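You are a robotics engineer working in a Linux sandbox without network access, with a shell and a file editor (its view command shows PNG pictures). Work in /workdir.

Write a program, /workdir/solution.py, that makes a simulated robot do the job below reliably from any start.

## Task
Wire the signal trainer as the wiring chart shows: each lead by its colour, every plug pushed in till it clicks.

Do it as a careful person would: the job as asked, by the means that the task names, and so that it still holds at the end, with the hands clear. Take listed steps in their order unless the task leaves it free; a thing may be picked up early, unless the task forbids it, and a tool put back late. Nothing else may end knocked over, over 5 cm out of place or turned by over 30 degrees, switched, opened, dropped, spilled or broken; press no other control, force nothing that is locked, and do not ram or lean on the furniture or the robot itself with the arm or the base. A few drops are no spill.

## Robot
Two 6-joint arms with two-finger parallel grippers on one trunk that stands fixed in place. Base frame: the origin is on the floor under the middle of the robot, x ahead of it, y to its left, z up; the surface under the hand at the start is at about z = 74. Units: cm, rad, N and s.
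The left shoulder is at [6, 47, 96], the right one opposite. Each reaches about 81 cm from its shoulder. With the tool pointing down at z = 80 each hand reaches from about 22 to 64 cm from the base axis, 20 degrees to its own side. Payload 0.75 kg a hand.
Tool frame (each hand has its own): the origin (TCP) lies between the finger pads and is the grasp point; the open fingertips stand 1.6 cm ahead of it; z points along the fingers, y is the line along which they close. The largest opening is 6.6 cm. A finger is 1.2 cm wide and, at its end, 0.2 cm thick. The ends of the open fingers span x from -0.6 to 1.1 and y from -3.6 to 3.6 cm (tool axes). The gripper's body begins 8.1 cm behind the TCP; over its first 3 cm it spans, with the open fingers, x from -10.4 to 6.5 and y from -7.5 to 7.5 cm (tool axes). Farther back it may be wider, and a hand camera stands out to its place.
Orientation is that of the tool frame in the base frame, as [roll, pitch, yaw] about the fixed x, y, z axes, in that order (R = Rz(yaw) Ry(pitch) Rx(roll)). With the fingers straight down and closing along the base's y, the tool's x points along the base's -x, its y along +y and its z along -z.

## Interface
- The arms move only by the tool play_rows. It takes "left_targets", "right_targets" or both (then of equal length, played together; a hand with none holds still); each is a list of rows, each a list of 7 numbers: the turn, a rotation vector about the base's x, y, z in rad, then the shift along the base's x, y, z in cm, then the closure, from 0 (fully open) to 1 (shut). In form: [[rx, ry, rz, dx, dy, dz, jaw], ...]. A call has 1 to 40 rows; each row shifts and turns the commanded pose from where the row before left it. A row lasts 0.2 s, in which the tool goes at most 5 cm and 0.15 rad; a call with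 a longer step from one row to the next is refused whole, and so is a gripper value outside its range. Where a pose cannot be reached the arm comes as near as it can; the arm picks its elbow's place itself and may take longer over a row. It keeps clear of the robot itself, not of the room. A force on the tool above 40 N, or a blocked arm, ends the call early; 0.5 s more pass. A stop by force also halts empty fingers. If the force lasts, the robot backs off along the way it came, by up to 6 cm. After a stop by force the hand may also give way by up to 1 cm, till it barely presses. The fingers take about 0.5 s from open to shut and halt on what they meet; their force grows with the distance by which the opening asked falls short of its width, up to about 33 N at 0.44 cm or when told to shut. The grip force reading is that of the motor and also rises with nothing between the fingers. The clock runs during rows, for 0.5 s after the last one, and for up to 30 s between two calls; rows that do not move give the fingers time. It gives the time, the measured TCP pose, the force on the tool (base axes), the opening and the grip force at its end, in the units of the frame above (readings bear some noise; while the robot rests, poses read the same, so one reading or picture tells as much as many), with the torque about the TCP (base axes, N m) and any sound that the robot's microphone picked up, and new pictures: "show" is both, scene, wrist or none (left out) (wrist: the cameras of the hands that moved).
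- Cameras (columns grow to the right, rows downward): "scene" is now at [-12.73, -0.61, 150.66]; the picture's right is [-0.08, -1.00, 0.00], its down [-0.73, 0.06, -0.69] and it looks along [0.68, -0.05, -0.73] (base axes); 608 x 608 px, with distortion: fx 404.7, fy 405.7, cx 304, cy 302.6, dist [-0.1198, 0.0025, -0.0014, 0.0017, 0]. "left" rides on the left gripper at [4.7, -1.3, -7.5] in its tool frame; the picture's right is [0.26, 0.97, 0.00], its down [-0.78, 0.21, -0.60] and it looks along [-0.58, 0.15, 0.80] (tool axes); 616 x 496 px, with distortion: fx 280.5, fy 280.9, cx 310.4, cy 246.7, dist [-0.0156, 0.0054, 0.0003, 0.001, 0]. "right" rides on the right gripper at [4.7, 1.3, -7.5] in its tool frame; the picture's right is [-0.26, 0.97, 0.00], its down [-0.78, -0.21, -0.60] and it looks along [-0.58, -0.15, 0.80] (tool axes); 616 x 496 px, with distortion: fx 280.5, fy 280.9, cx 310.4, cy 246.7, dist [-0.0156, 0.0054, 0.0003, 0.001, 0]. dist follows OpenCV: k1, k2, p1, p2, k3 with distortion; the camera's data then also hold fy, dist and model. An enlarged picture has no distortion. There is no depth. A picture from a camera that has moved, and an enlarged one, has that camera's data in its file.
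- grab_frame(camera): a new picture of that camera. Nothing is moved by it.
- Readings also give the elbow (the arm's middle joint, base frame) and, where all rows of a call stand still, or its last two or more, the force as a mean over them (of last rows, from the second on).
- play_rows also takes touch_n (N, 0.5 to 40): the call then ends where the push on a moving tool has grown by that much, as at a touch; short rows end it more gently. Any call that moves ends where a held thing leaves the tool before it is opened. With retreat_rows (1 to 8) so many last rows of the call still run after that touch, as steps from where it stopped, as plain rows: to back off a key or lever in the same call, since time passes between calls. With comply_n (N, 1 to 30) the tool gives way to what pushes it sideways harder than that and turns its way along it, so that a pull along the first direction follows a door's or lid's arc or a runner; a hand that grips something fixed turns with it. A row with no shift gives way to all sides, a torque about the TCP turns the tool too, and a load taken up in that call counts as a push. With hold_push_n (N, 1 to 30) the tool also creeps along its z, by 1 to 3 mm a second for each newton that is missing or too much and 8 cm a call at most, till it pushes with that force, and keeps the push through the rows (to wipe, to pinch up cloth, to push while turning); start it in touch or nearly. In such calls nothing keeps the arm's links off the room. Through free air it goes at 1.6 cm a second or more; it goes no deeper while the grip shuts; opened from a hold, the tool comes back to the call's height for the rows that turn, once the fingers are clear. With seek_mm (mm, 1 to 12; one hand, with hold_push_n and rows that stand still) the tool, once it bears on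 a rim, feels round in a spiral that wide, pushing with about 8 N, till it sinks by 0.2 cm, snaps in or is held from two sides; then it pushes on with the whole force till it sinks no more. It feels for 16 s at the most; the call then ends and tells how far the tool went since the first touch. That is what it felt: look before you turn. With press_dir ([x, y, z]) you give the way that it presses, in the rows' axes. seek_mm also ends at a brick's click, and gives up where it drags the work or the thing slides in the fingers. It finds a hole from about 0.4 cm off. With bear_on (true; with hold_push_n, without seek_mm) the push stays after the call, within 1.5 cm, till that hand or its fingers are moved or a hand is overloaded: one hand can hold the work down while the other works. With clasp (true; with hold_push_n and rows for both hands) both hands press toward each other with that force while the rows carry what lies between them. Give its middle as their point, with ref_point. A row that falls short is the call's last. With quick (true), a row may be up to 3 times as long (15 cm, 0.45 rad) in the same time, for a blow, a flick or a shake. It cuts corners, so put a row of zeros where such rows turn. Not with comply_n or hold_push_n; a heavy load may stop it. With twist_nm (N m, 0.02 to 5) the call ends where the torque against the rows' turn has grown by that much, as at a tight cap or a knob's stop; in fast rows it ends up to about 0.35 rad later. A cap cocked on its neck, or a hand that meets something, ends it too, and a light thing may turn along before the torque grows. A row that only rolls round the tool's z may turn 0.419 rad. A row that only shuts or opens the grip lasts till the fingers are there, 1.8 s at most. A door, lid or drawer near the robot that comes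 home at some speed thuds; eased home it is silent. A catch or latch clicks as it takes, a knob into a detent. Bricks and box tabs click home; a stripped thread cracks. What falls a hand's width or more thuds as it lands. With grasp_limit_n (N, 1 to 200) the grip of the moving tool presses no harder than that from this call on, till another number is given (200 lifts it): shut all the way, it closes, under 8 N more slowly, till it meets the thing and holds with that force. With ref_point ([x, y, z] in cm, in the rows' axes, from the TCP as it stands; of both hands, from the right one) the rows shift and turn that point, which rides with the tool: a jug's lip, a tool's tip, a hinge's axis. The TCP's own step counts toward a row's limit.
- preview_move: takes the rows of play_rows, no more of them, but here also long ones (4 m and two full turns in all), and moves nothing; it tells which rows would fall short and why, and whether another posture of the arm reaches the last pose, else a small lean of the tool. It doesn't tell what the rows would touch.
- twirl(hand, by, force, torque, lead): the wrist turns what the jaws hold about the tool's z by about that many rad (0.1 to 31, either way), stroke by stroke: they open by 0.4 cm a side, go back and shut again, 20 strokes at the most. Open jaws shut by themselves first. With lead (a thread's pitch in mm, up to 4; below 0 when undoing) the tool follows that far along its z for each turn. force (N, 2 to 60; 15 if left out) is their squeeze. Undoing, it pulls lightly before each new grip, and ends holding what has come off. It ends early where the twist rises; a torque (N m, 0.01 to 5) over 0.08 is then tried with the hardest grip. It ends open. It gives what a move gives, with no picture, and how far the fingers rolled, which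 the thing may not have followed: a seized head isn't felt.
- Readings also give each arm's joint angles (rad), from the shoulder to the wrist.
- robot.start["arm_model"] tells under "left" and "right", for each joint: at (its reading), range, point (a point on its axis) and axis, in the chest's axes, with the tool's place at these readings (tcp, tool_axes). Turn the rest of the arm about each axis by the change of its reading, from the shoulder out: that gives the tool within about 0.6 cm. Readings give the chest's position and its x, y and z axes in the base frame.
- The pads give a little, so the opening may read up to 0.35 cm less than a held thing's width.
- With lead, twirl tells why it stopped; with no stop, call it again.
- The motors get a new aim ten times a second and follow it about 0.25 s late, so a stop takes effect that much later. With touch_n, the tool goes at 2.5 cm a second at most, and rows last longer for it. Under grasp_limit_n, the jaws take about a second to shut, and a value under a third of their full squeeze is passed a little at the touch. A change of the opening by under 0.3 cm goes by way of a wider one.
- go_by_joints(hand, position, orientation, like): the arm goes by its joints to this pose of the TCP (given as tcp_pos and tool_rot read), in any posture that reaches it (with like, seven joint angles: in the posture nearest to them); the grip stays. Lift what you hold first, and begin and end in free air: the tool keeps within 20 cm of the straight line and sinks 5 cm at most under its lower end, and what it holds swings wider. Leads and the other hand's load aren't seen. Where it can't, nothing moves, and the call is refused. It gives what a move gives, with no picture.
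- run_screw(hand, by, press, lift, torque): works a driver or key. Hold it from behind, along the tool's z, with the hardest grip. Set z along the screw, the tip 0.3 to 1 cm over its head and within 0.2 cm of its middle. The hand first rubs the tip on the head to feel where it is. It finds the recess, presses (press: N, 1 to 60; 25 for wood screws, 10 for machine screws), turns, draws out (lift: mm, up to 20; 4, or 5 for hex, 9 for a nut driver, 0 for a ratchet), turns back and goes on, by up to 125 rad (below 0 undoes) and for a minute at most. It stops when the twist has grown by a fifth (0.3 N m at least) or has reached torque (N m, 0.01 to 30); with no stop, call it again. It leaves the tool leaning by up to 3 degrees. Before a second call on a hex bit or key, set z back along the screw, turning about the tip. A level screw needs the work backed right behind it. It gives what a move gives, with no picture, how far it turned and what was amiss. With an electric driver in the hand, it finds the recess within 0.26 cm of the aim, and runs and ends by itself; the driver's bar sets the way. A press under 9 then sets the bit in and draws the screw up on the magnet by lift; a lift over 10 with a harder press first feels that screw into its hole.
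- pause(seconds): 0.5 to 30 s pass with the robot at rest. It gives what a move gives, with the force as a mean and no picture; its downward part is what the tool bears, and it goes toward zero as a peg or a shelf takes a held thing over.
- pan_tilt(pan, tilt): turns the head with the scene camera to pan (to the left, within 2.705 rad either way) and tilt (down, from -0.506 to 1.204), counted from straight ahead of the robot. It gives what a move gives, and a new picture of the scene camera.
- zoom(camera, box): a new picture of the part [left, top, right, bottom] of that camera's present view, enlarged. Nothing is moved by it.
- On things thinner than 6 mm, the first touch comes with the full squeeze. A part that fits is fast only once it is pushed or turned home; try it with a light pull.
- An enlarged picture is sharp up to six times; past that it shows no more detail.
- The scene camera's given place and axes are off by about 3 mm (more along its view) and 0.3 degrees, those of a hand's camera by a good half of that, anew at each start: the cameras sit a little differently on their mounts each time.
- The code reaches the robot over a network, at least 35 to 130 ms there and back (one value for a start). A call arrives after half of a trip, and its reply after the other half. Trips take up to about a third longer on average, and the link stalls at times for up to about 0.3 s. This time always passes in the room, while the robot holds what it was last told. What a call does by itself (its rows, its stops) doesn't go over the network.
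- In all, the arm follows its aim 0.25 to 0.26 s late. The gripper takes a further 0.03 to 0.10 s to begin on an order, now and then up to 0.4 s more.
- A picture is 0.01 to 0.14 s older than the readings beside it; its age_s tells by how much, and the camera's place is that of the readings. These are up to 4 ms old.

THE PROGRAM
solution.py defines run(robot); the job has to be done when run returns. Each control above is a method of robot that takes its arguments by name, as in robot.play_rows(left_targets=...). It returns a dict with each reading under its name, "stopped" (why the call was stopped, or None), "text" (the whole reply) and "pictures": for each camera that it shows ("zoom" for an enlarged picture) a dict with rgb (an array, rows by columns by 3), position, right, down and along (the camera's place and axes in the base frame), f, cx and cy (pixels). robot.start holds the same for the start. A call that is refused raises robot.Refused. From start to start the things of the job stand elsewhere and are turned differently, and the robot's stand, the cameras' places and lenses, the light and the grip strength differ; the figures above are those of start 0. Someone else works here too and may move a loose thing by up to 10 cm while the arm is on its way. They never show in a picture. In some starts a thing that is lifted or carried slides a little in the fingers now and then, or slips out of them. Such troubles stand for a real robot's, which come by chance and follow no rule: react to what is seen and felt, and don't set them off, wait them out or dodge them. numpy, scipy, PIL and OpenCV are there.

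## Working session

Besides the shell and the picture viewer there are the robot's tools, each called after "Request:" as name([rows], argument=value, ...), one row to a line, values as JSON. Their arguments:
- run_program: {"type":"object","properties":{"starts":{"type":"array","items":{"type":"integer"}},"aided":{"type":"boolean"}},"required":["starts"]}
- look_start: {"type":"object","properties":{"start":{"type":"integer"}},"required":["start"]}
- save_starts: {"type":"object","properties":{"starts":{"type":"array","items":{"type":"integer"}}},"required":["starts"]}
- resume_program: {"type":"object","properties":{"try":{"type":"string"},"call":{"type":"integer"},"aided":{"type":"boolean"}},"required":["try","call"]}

Start 0 reads:
time_s: 0.0
left_tcp_pos: [32.46, 13.9, 105.52]
left_tool_rot: [3.129, -0.01, 3.138]
left_ft_force: [0.9, -0.7, -0.2]
left_wrist_torque: [0.02, -0.02, -0.04]
left_opening: 6.59
left_gripper_force: 0.2
left_joint angles: [0.895, 0.234, 0.0, 1.281, 0.0, 1.644, 0.892]
left_elbow: [13.84, 37.13, 123.78]
right_tcp_pos: [30.74, -17.41, 109.32]
right_tool_rot: [-3.13, -0.011, -3.138]
right_ft_force: [0.2, 0.8, -0.8]
right_wrist_torque: [-0.01, -0.02, -0.01]
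right_opening: 6.63
right_gripper_force: 0.1
right_joint angles: [0.874, 0.11, 0.0, 1.325, 0.0, 1.726, 0.871]
right_elbow: [12.15, -39.78, 125.18]
chest position: [0.0, -0.02, 95.99]
chest axes: [[1.0, 0.0, 0.0], [0.0, 1.0, 0.0], [0.0, 0.0, 1.0]]
head pan, tilt: [-0.077, 0.817]
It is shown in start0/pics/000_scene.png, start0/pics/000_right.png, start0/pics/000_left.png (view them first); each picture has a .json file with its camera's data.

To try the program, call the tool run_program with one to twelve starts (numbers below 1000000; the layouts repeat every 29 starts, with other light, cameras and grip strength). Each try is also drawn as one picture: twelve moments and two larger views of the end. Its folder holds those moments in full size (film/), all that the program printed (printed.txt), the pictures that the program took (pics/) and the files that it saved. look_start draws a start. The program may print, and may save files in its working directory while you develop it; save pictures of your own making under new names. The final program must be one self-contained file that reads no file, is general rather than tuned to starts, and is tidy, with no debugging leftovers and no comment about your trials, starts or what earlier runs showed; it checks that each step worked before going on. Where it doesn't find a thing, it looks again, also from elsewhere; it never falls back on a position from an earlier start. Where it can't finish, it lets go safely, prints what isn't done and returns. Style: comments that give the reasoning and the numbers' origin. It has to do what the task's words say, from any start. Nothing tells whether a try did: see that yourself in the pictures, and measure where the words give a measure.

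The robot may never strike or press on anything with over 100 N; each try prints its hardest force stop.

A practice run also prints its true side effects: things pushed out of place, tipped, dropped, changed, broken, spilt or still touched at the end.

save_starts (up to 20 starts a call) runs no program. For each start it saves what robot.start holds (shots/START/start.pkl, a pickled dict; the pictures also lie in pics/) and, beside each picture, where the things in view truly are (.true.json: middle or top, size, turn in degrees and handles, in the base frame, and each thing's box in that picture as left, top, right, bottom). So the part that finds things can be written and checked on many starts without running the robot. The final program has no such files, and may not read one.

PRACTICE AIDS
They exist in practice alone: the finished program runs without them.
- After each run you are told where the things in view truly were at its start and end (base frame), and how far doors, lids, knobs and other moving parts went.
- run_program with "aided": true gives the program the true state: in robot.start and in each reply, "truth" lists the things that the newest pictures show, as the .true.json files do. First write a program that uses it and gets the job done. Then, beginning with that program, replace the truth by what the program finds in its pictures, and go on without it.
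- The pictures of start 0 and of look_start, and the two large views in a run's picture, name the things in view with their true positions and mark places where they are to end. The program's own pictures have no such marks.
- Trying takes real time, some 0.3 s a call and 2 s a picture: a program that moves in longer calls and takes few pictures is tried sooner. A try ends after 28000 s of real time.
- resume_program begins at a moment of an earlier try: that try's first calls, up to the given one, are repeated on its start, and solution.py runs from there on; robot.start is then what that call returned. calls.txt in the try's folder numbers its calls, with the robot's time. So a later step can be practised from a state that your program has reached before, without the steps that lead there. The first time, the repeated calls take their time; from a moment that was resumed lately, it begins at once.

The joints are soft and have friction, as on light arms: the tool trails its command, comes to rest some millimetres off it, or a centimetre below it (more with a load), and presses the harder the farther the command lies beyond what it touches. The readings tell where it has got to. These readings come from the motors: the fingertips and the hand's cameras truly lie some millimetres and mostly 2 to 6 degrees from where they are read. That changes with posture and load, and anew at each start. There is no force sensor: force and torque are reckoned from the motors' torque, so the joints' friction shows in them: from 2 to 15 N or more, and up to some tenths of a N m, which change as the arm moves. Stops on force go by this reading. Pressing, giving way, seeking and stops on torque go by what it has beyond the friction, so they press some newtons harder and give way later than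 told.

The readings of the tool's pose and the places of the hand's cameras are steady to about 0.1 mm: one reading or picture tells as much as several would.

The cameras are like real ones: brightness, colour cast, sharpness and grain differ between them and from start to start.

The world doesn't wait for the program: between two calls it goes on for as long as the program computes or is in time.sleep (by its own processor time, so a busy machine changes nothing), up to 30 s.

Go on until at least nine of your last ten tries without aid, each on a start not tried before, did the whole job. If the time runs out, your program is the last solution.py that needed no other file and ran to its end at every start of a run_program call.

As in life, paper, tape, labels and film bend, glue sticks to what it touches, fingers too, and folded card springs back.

```bash
cd /workdir; ls -laR . | head -50; for f in start0/pics/*.json; do echo $f; cat $f; echo; done; nproc; free -g; python3 -V
```

```text
.:
total 16
drwxr-xr-x  4 agent agent 4096 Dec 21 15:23 .
drwxr-xr-x 22 root  root  4096 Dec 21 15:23 ..
drwxr-xr-x  2 agent agent 4096 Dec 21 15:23 pics
drwxr-xr-x  3 agent agent 4096 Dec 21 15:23 start0

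./pics:
total 8
drwxr-xr-x 2 agent agent 4096 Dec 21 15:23 .
drwxr-xr-x 4 agent agent 4096 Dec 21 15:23 ..

./start0:
total 12
drwxr-xr-x 3 agent agent 4096 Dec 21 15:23 .
drwxr-xr-x 4 agent agent 4096 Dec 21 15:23 ..
drwxr-xr-x 2 agent agent 4096 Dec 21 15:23 pics

./start0/pics:
total 1204
drwxr-xr-x 2 agent agent   4096 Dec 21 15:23 .
drwxr-xr-x 3 agent agent   4096 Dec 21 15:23 ..
-rw-r--r-- 1 agent agent    273 Jan  1  1970 000_left.json
-rw-r--r-- 1 agent agent 388031 Jan  1  1970 000_left.png
-rw-r--r-- 1 agent agent    275 Jan  1  1970 000_right.json
-rw-r--r-- 1 agent agent 390579 Jan  1  1970 000_right.png
-rw-r--r-- 1 agent agent    277 Jan  1  1970 000_scene.json
-rw-r--r-- 1 agent agent 426458 Jan  1  1970 000_scene.png
start0/pics/000_left.json
{"position": [27.84, 12.57, 113.01], "right": [-0.2537, 0.9672, 0.0145], "down": [0.7816, 0.1961, 0.5922], "along": [0.5699, 0.1616, -0.8057], "f": 280.5, "cx": 310.4, "cy": 246.7, "fy": 280.9, "dist": [-0.0156, 0.0054, 0.0003, 0.001, 0], "model": "radial", "age_s": 0.051}
start0/pics/000_right.json
{"position": [26.06, -15.99, 116.95], "right": [0.2524, 0.9674, -0.0153], "down": [0.7819, -0.1946, 0.5923], "along": [0.5701, -0.1615, -0.8056], "f": 280.5, "cx": 310.4, "cy": 246.7, "fy": 280.9, "dist": [-0.0156, 0.0054, 0.0003, 0.001, 0], "model": "radial", "age_s": 0.04}
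start0/pics/000_scene.json
{"position": [-12.73, -0.61, 150.66], "right": [-0.0765, -0.9971, 0.0], "down": [-0.7263, 0.0557, -0.6851], "along": [0.6831, -0.0524, -0.7285], "f": 404.7, "cx": 304.0, "cy": 302.6, "fy": 405.7, "dist": [-0.1198, 0.0025, -0.0014, 0.0017, 0], "model": "radial", "age_s": 0.032}
2
               total        used        free      shared  buff/cache   available
Mem:               3           0           3           0           0           3
Swap:              0           0           0
Python 3.13.15
```

View /workdir/start0/pics/000_scene.png

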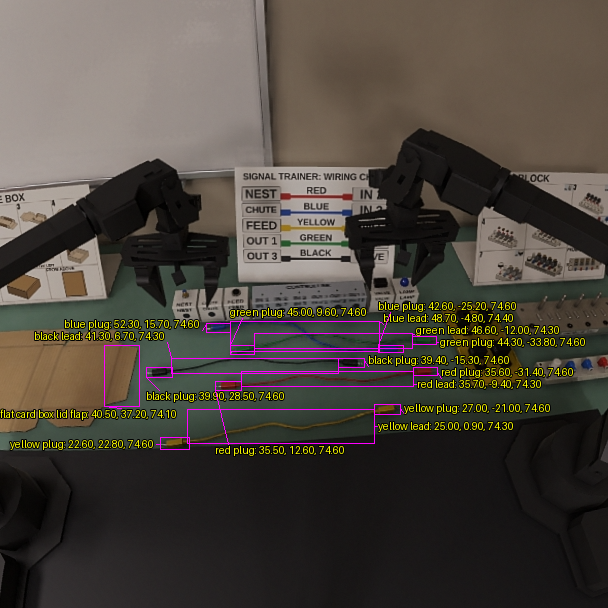

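View /workdir/start0/pics/000_right.png

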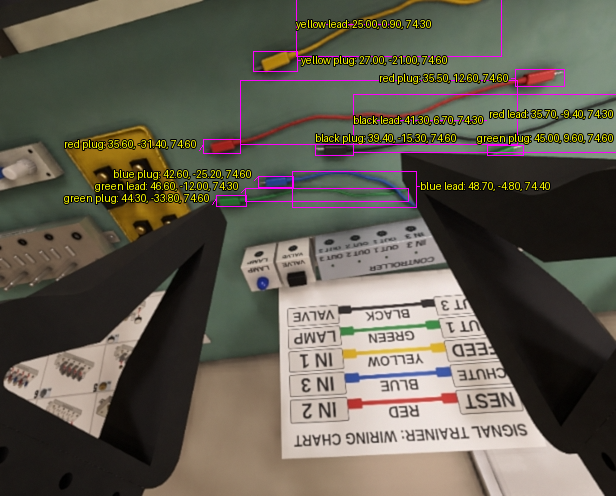

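View /workdir/start0/pics/000_left.png

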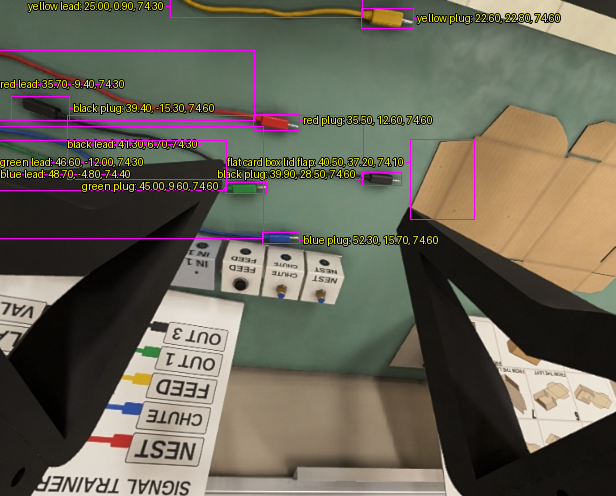

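Request:
save_starts(starts=[0,1,2,3,4,5,6,7,8,9,10,11,12,13,14])

```text
shots/0: start.pkl, pics/000_scene.true.json, pics/000_right.true.json, pics/000_left.true.json
shots/1: start.pkl, pics/000_scene.true.json, pics/000_right.true.json, pics/000_left.true.json
shots/2: start.pkl, pics/000_scene.true.json, pics/000_right.true.json, pics/000_left.true.json
shots/3: start.pkl, pics/000_scene.true.json, pics/000_right.true.json, pics/000_left.true.json
shots/4: start.pkl, pics/000_scene.true.json, pics/000_right.true.json, pics/000_left.true.json
shots/5: start.pkl, pics/000_scene.true.json, pics/000_right.true.json, pics/000_left.true.json
shots/6: start.pkl, pics/000_scene.true.json, pics/000_right.true.json, pics/000_left.true.json
shots/7: start.pkl, pics/000_scene.true.json, pics/000_right.true.json, pics/000_left.true.json
shots/8: start.pkl, pics/000_scene.true.json, pics/000_right.true.json, pics/000_left.true.json
shots/9: start.pkl, pics/000_scene.true.json, pics/000_right.true.json, pics/000_left.true.json
shots/10: start.pkl, pics/000_scene.true.json, pics/000_right.true.json, pics/000_left.true.json
shots/11: start.pkl, pics/000_scene.true.json, pics/000_right.true.json, pics/000_left.true.json
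shots/12: start.pkl, pics/000_scene.true.json, pics/000_right.true.json, pics/000_left.true.json
shots/13: start.pkl, pics/000_scene.true.json, pics/000_right.true.json, pics/000_left.true.json
shots/14: start.pkl, pics/000_scene.true.json, pics/000_right.true.json, pics/000_left.true.json
```

Request:
save_starts(starts=[15,16,17,18,19,20,21,22,23,24,25,26,27,28])

```text
shots/15: start.pkl, pics/000_scene.true.json, pics/000_right.true.json, pics/000_left.true.json
shots/16: start.pkl, pics/000_scene.true.json, pics/000_right.true.json, pics/000_left.true.json
shots/17: start.pkl, pics/000_scene.true.json, pics/000_right.true.json, pics/000_left.true.json
shots/18: start.pkl, pics/000_scene.true.json, pics/000_right.true.json, pics/000_left.true.json
shots/19: start.pkl, pics/000_scene.true.json, pics/000_right.true.json, pics/000_left.true.json
shots/20: start.pkl, pics/000_scene.true.json, pics/000_right.true.json, pics/000_left.true.json
shots/21: start.pkl, pics/000_scene.true.json, pics/000_right.true.json, pics/000_left.true.json
shots/22: start.pkl, pics/000_scene.true.json, pics/000_right.true.json, pics/000_left.true.json
shots/23: start.pkl, pics/000_scene.true.json, pics/000_right.true.json, pics/000_left.true.json
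shots/24: start.pkl, pics/000_scene.true.json, pics/000_right.true.json, pics/000_left.true.json
shots/25: start.pkl, pics/000_scene.true.json, pics/000_right.true.json, pics/000_left.true.json
shots/26: start.pkl, pics/000_scene.true.json, pics/000_right.true.json, pics/000_left.true.json
shots/27: start.pkl, pics/000_scene.true.json, pics/000_right.true.json, pics/000_left.true.json
shots/28: start.pkl, pics/000_scene.true.json, pics/000_right.true.json, pics/000_left.true.json
```

```bash
cd /workdir; ls -R shots/0; cat shots/0/pics/000_scene.true.json; echo; python3 -c "
import pickle
s=pickle.load(open('shots/0/start.pkl','rb'))
for k,v in s.items():
    if k=='pictures':
        for c,p in v.items():
            print(c,{a:(b if a!='rgb' else b.shape) for a,b in p.items()})
    else: print(k,repr(v))
"; pip list 2>/dev/null; fc-list | head
```

```text
shots/0:
pics
start.pkl

shots/0/pics:
000_left.json
000_left.png
000_left.true.json
000_right.json
000_right.png
000_right.true.json
000_scene.json
000_scene.png
000_scene.true.json
{"time_s": 0.0, "things": [{"name": "yellow lead", "centre": [25.0, 0.9, 74.3], "corners": [[22.8, 20.1, 74.6], [26.8, -18.3, 74.6], [26.8, -18.3, 74.6], [22.8, 20.1, 74.6]], "top_z": 74.6, "box": [187, 409, 374, 443]}, {"name": "yellow plug", "centre": [22.6, 22.8, 74.6], "size": [1.3, 1.3, 5.8], "yaw": -44.0, "tilt": 90, "foot_top_z": [74.0, 75.3], "box": [160, 437, 189, 449]}, {"name": "yellow plug", "centre": [27.0, -21.0, 74.6], "size": [1.3, 1.3, 5.8], "yaw": -46.0, "tilt": 90, "foot_top_z": [74.0, 75.3], "box": [374, 404, 400, 414]}, {"name": "black lead", "centre": [41.3, 6.7, 74.3], "corners": [[40.2, 25.9, 74.6], [39.9, -12.6, 74.6], [39.9, -12.6, 74.6], [40.2, 25.9, 74.6]], "top_z": 74.6, "box": [171, 358, 338, 373]}, {"name":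 "black plug", "centre": [39.9, 28.5, 74.6], "size": [1.3, 1.3, 5.8], "yaw": -33.0, "tilt": 90, "foot_top_z": [74.0, 75.3], "box": [146, 367, 172, 377]}, {"name": "black plug", "centre": [39.4, -15.3, 74.6], "size": [1.3, 1.3, 5.8], "yaw": -46.0, "tilt": 90, "foot_top_z": [74.0, 75.3], "box": [338, 358, 364, 367]}, {"name": "red lead", "centre": [35.7, -9.4, 74.3], "corners": [[35.6, -28.7, 74.6], [35.6, -28.7, 74.6], [35.5, 9.9, 74.6], [35.5, 9.9, 74.6]], "top_z": 74.6, "box": [241, 371, 413, 386]}, {"name": "red plug", "centre": [35.5, 12.6, 74.6], "size": [1.3, 1.3, 5.8], "yaw": -93.0, "tilt": 90, "foot_top_z": [74.0, 75.3], "box": [215, 381, 241, 390]}, {"name": "red plug", "centre": [35.6, -31.4, 74.6], "size": [1.3, 1.3, 5.8], "yaw": -51.0, "tilt": 90, "foot_top_z": [74.0, 75.3], "box": [413, 367, 437, 375]}, {"name": "green lead", "centre": [46.6, -12.0, 74.3], "corners": [[44.7, -31.1, 74.6], [44.7, -31.1, 74.6], [45.5, 6.9, 74.6], [45.5, 6.9, 74.6]], "top_z": 74.6, "box": [254, 333, 412, 348]}, {"name": "green plug", "centre": [45.0, 9.6, 74.6], "size": [1.3, 1.3, 5.8], "yaw": -81.0, "tilt": 90, "foot_top_z": [74.0, 75.3], "box": [230, 345, 254, 354]}, {"name": "green plug", "centre": [44.3, -33.8, 74.6], "size": [1.3, 1.3, 5.8], "yaw": -79.0, "tilt": 90, "foot_top_z": [74.0, 75.3], "box": [412, 336, 436, 344]}, {"name": "blue lead", "centre": [48.7, -4.8, 74.4], "corners": [[42.8, -22.5, 74.6], [42.8, -22.5, 74.6], [52.7, 13.1, 74.6], [52.7, 13.1, 74.6]], "top_z": 74.6, "box": [230, 321, 379, 351]}, {"name": "blue plug", "centre": [52.3, 15.7, 74.6], "size": [1.3, 1.3, 5.8], "yaw": -155.0, "tilt": 90, "foot_top_z": [74.0, 75.3], "box": [206, 323, 230, 332]}, {"name": "blue plug", "centre": [42.6, -25.2, 74.6], "size": [1.3, 1.3, 5.8], "yaw": -172.0, "tilt": 90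, "foot_top_z": [74.0, 75.3], "box": [378, 345, 403, 352]}, {"name": "flat card box lid flap", "centre": [40.5, 37.2, 74.1], "handles": [[40.5, 35.7, 74.1]], "moves": "turns", "axis": [-1.0, 0.0, 0.0], "pivot": [40.5, 39.4, 74.1], "now": 0.0, "shut_open": [90.0, 0.0], "box": [104, 345, 139, 406]}]}
stopped None
text 'time_s: 0.0\nleft_tcp_pos: [32.46, 13.9, 105.52]\nleft_tool_rot: [3.129, -0.01, 3.138]\nleft_ft_force: [0.9, -0.7, -0.2]\nleft_wrist_torque: [0.02, -0.02, -0.04]\nleft_opening: 6.59\nleft_gripper_force: 0.2\nleft_joint angles: [0.895, 0.234, 0.0, 1.281, 0.0, 1.644, 0.892]\nleft_elbow: [13.84, 37.13, 123.78]\nright_tcp_pos: [30.74, -17.41, 109.32]\nright_tool_rot: [-3.13, -0.011, -3.138]\nright_ft_force: [0.2, 0.8, -0.8]\nright_wrist_torque: [-0.01, -0.02, -0.01]\nright_opening: 6.63\nright_gripper_force: 0.1\nright_joint angles: [0.874, 0.11, 0.0, 1.325, 0.0, 1.726, 0.871]\nright_elbow: [12.15, -39.78, 125.18]\nchest position: [0.0, -0.02, 95.99]\nchest axes: [[1.0, 0.0, 0.0], [0.0, 1.0, 0.0], [0.0, 0.0, 1.0]]\nhead pan, tilt: [-0.077, 0.817]'
time_s 0.0
left_tcp_pos [32.46, 13.9, 105.52]
left_tool_rot [3.129, -0.01, 3.138]
left_ft_force [0.9, -0.7, -0.2]
left_wrist_torque [0.02, -0.02, -0.04]
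left_opening 6.59
left_gripper_force 0.2
left_joint angles [0.895, 0.234, 0.0, 1.281, 0.0, 1.644, 0.892]
left_elbow [13.84, 37.13, 123.78]
right_tcp_pos [30.74, -17.41, 109.32]
right_tool_rot [-3.13, -0.011, -3.138]
right_ft_force [0.2, 0.8, -0.8]
right_wrist_torque [-0.01, -0.02, -0.01]
right_opening 6.63
right_gripper_force 0.1
right_joint angles [0.874, 0.11, 0.0, 1.325, 0.0, 1.726, 0.871]
right_elbow [12.15, -39.78, 125.18]
chest position [0.0, -0.02, 95.99]
chest axes [[1.0, 0.0, 0.0], [0.0, 1.0, 0.0], [0.0, 0.0, 1.0]]
head pan, tilt [-0.077, 0.817]
scene {'position': array([-12.73,  -0.61, 150.66]), 'right': array([-0.0765, -0.9971,  0.    ]), 'down': array([-0.7263,  0.0557, -0.6851]), 'along': array([ 0.6831, -0.0524, -0.7285]), 'f': 404.7, 'cx': 304.0, 'cy': 302.6, 'fy': 405.7, 'dist': array([-0.1198,  0.0025, -0.0014,  0.0017,  0.    ]), 'model': 'radial', 'age_s': 0.032, 'rgb': (608, 608, 3)}
right {'position': array([ 26.06, -15.99, 116.95]), 'right': array([ 0.2524,  0.9674, -0.0153]), 'down': array([ 0.7819, -0.1946,  0.5923]), 'along': array([ 0.5701, -0.1615, -0.8056]), 'f': 280.5, 'cx': 310.4, 'cy': 246.7, 'fy': 280.9, 'dist': array([-0.0156,  0.0054,  0.0003,  0.001 ,  0.    ]), 'model': 'radial', 'age_s': 0.04, 'rgb': (496, 616, 3)}
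left {'position': array([ 27.84,  12.57, 113.01]), 'right': array([-0.2537,  0.9672,  0.0145]), 'down': array([0.7816, 0.1961, 0.5922]), 'along': array([ 0.5699,  0.1616, -0.8057]), 'f': 280.5, 'cx': 310.4, 'cy': 246.7, 'fy': 280.9, 'dist': array([-0.0156,  0.0054,  0.0003,  0.001 ,  0.    ]), 'model': 'radial', 'age_s': 0.051, 'rgb': (496, 616, 3)}
arm_model {'left': {'at': [0.89588, 0.23387, 0.0, 1.28072, 0.00052, 1.64393, 0.89221], 'range': [[-3.05433, 3.05433], [-1.81514, 1.22173], [0.0, 0.0], [0.03491, 3.10669], [-3.05433, 3.05433], [-1.8326, 2.19911], [-3.05433, 3.05433]], 'point': [[6.0, 47.0, -4.81], [6.0, 47.0, 0.0], [6.0, 47.0, 0.0], [13.96, 37.05, 27.8], [26.44, 21.46, 28.93], [32.68, 13.66, 29.49], [32.56, 13.8, 19.02]], 'axis': [[0.0, 0.0, -1.0], [0.7808, 0.6248, 0.0], [0.0, 0.0, 0.0], [0.7808, 0.6248, 0.0], [-0.6238, 0.7795, -0.0562], [0.7808, 0.6248, -0.0005], [0.011, -0.0129, 0.9999]], 'slides': [False, False, False, False, False, False, False], 'tcp': [32.47, 13.92, 9.52], 'tool_axes': [[-0.9999, 0.003, 0.0102], [0.0031, 0.9999, 0.0128], [-0.0102, 0.0129, -0.9999]]}, 'right': {'at': [0.87458, 0.10908, 0.0, 1.32401, 0.00017, 1.72561, 0.8704], 'range': [[-3.05433, 3.05433], [-1.81514, 1.22173], [0.0, 0.0], [0.03491, 3.10669], [-3.05433, 3.05433], [-1.8326, 2.19911], [-3.05433, 3.05433]], 'point': [[6.0, -47.0, -4.8], [6.0, -47.0, 0.0], [6.0, -47.0, 0.0], [11.89, -39.95, 29.17], [24.6, -24.75, 31.92], [30.95, -17.15, 33.29], [30.83, -17.29, 22.82]], 'axis': [[0.0, 0.0, 1.0], [-0.7673, 0.6413, 0.0], [0.0, 0.0, 0.0], [-0.7673, 0.6413, 0.0], [0.6352, 0.76, 0.1373], [-0.7673, 0.6413, 0.0002], [-0.0111, -0.013, -0.9999]], 'slides': [False, False, False, False, False, False, False], 'tcp': [30.73, -17.41, 13.32], 'tool_axes': [[-0.9999, -0.0033, 0.0104], [-0.0035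, 0.9999, -0.013], [-0.0103, -0.013, -0.9999]]}}bash: fc-list: command not found
```

```bash
cd /workdir; python3 -c "
import cv2, numpy as np, scipy, PIL
print(cv2.__version__, np.__version__, scipy.__version__, PIL.__version__)
ims=[cv2.imread(f'shots/{i}/pics/000_scene.png') for i in range(29)]
print([im.shape for im in ims])
for k in range(3):
    sub=[cv2.resize(im[120:480],(608,360)) for im in ims[k*12:k*12+12]]
    while len(sub)<12: sub.append(np.zeros_like(sub[0]))
    for j,s in enumerate(sub): cv2.putText(s,str(k*12+j),(5,25),0,0.9,(0,255,255),2)
    cv2.imwrite(f'/tmp/m{k}.png',np.vstack([np.hstack(sub[r*3:r*3+3]) for r in range(4)]))
"; python3 -c "
import importlib.metadata as m
print([d.metadata['Name'] for d in m.distributions()])"; find / -name "*.ttf" -o -name "*.otf" 2>/dev/null | head
```

```text
4.12.0 2.3.5 1.16.1 12.3.0
[(608, 608, 3), (608, 608, 3), (608, 608, 3), (608, 608, 3), (608, 608, 3), (608, 608, 3), (608, 608, 3), (608, 608, 3), (608, 608, 3), (608, 608, 3), (608, 608, 3), (608, 608, 3), (608, 608, 3), (608, 608, 3), (608, 608, 3), (608, 608, 3), (608, 608, 3), (608, 608, 3), (608, 608, 3), (608, 608, 3), (608, 608, 3), (608, 608, 3), (608, 608, 3), (608, 608, 3), (608, 608, 3), (608, 608, 3), (608, 608, 3), (608, 608, 3), (608, 608, 3)]
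['opencv-python-headless', 'PyOpenGL', 'scipy', 'pillow', 'fsspec', 'numpy', 'absl-py', 'glfw', 'mujoco', 'etils', 'typing_extensions', 'importlib_resources', 'zipp']
```

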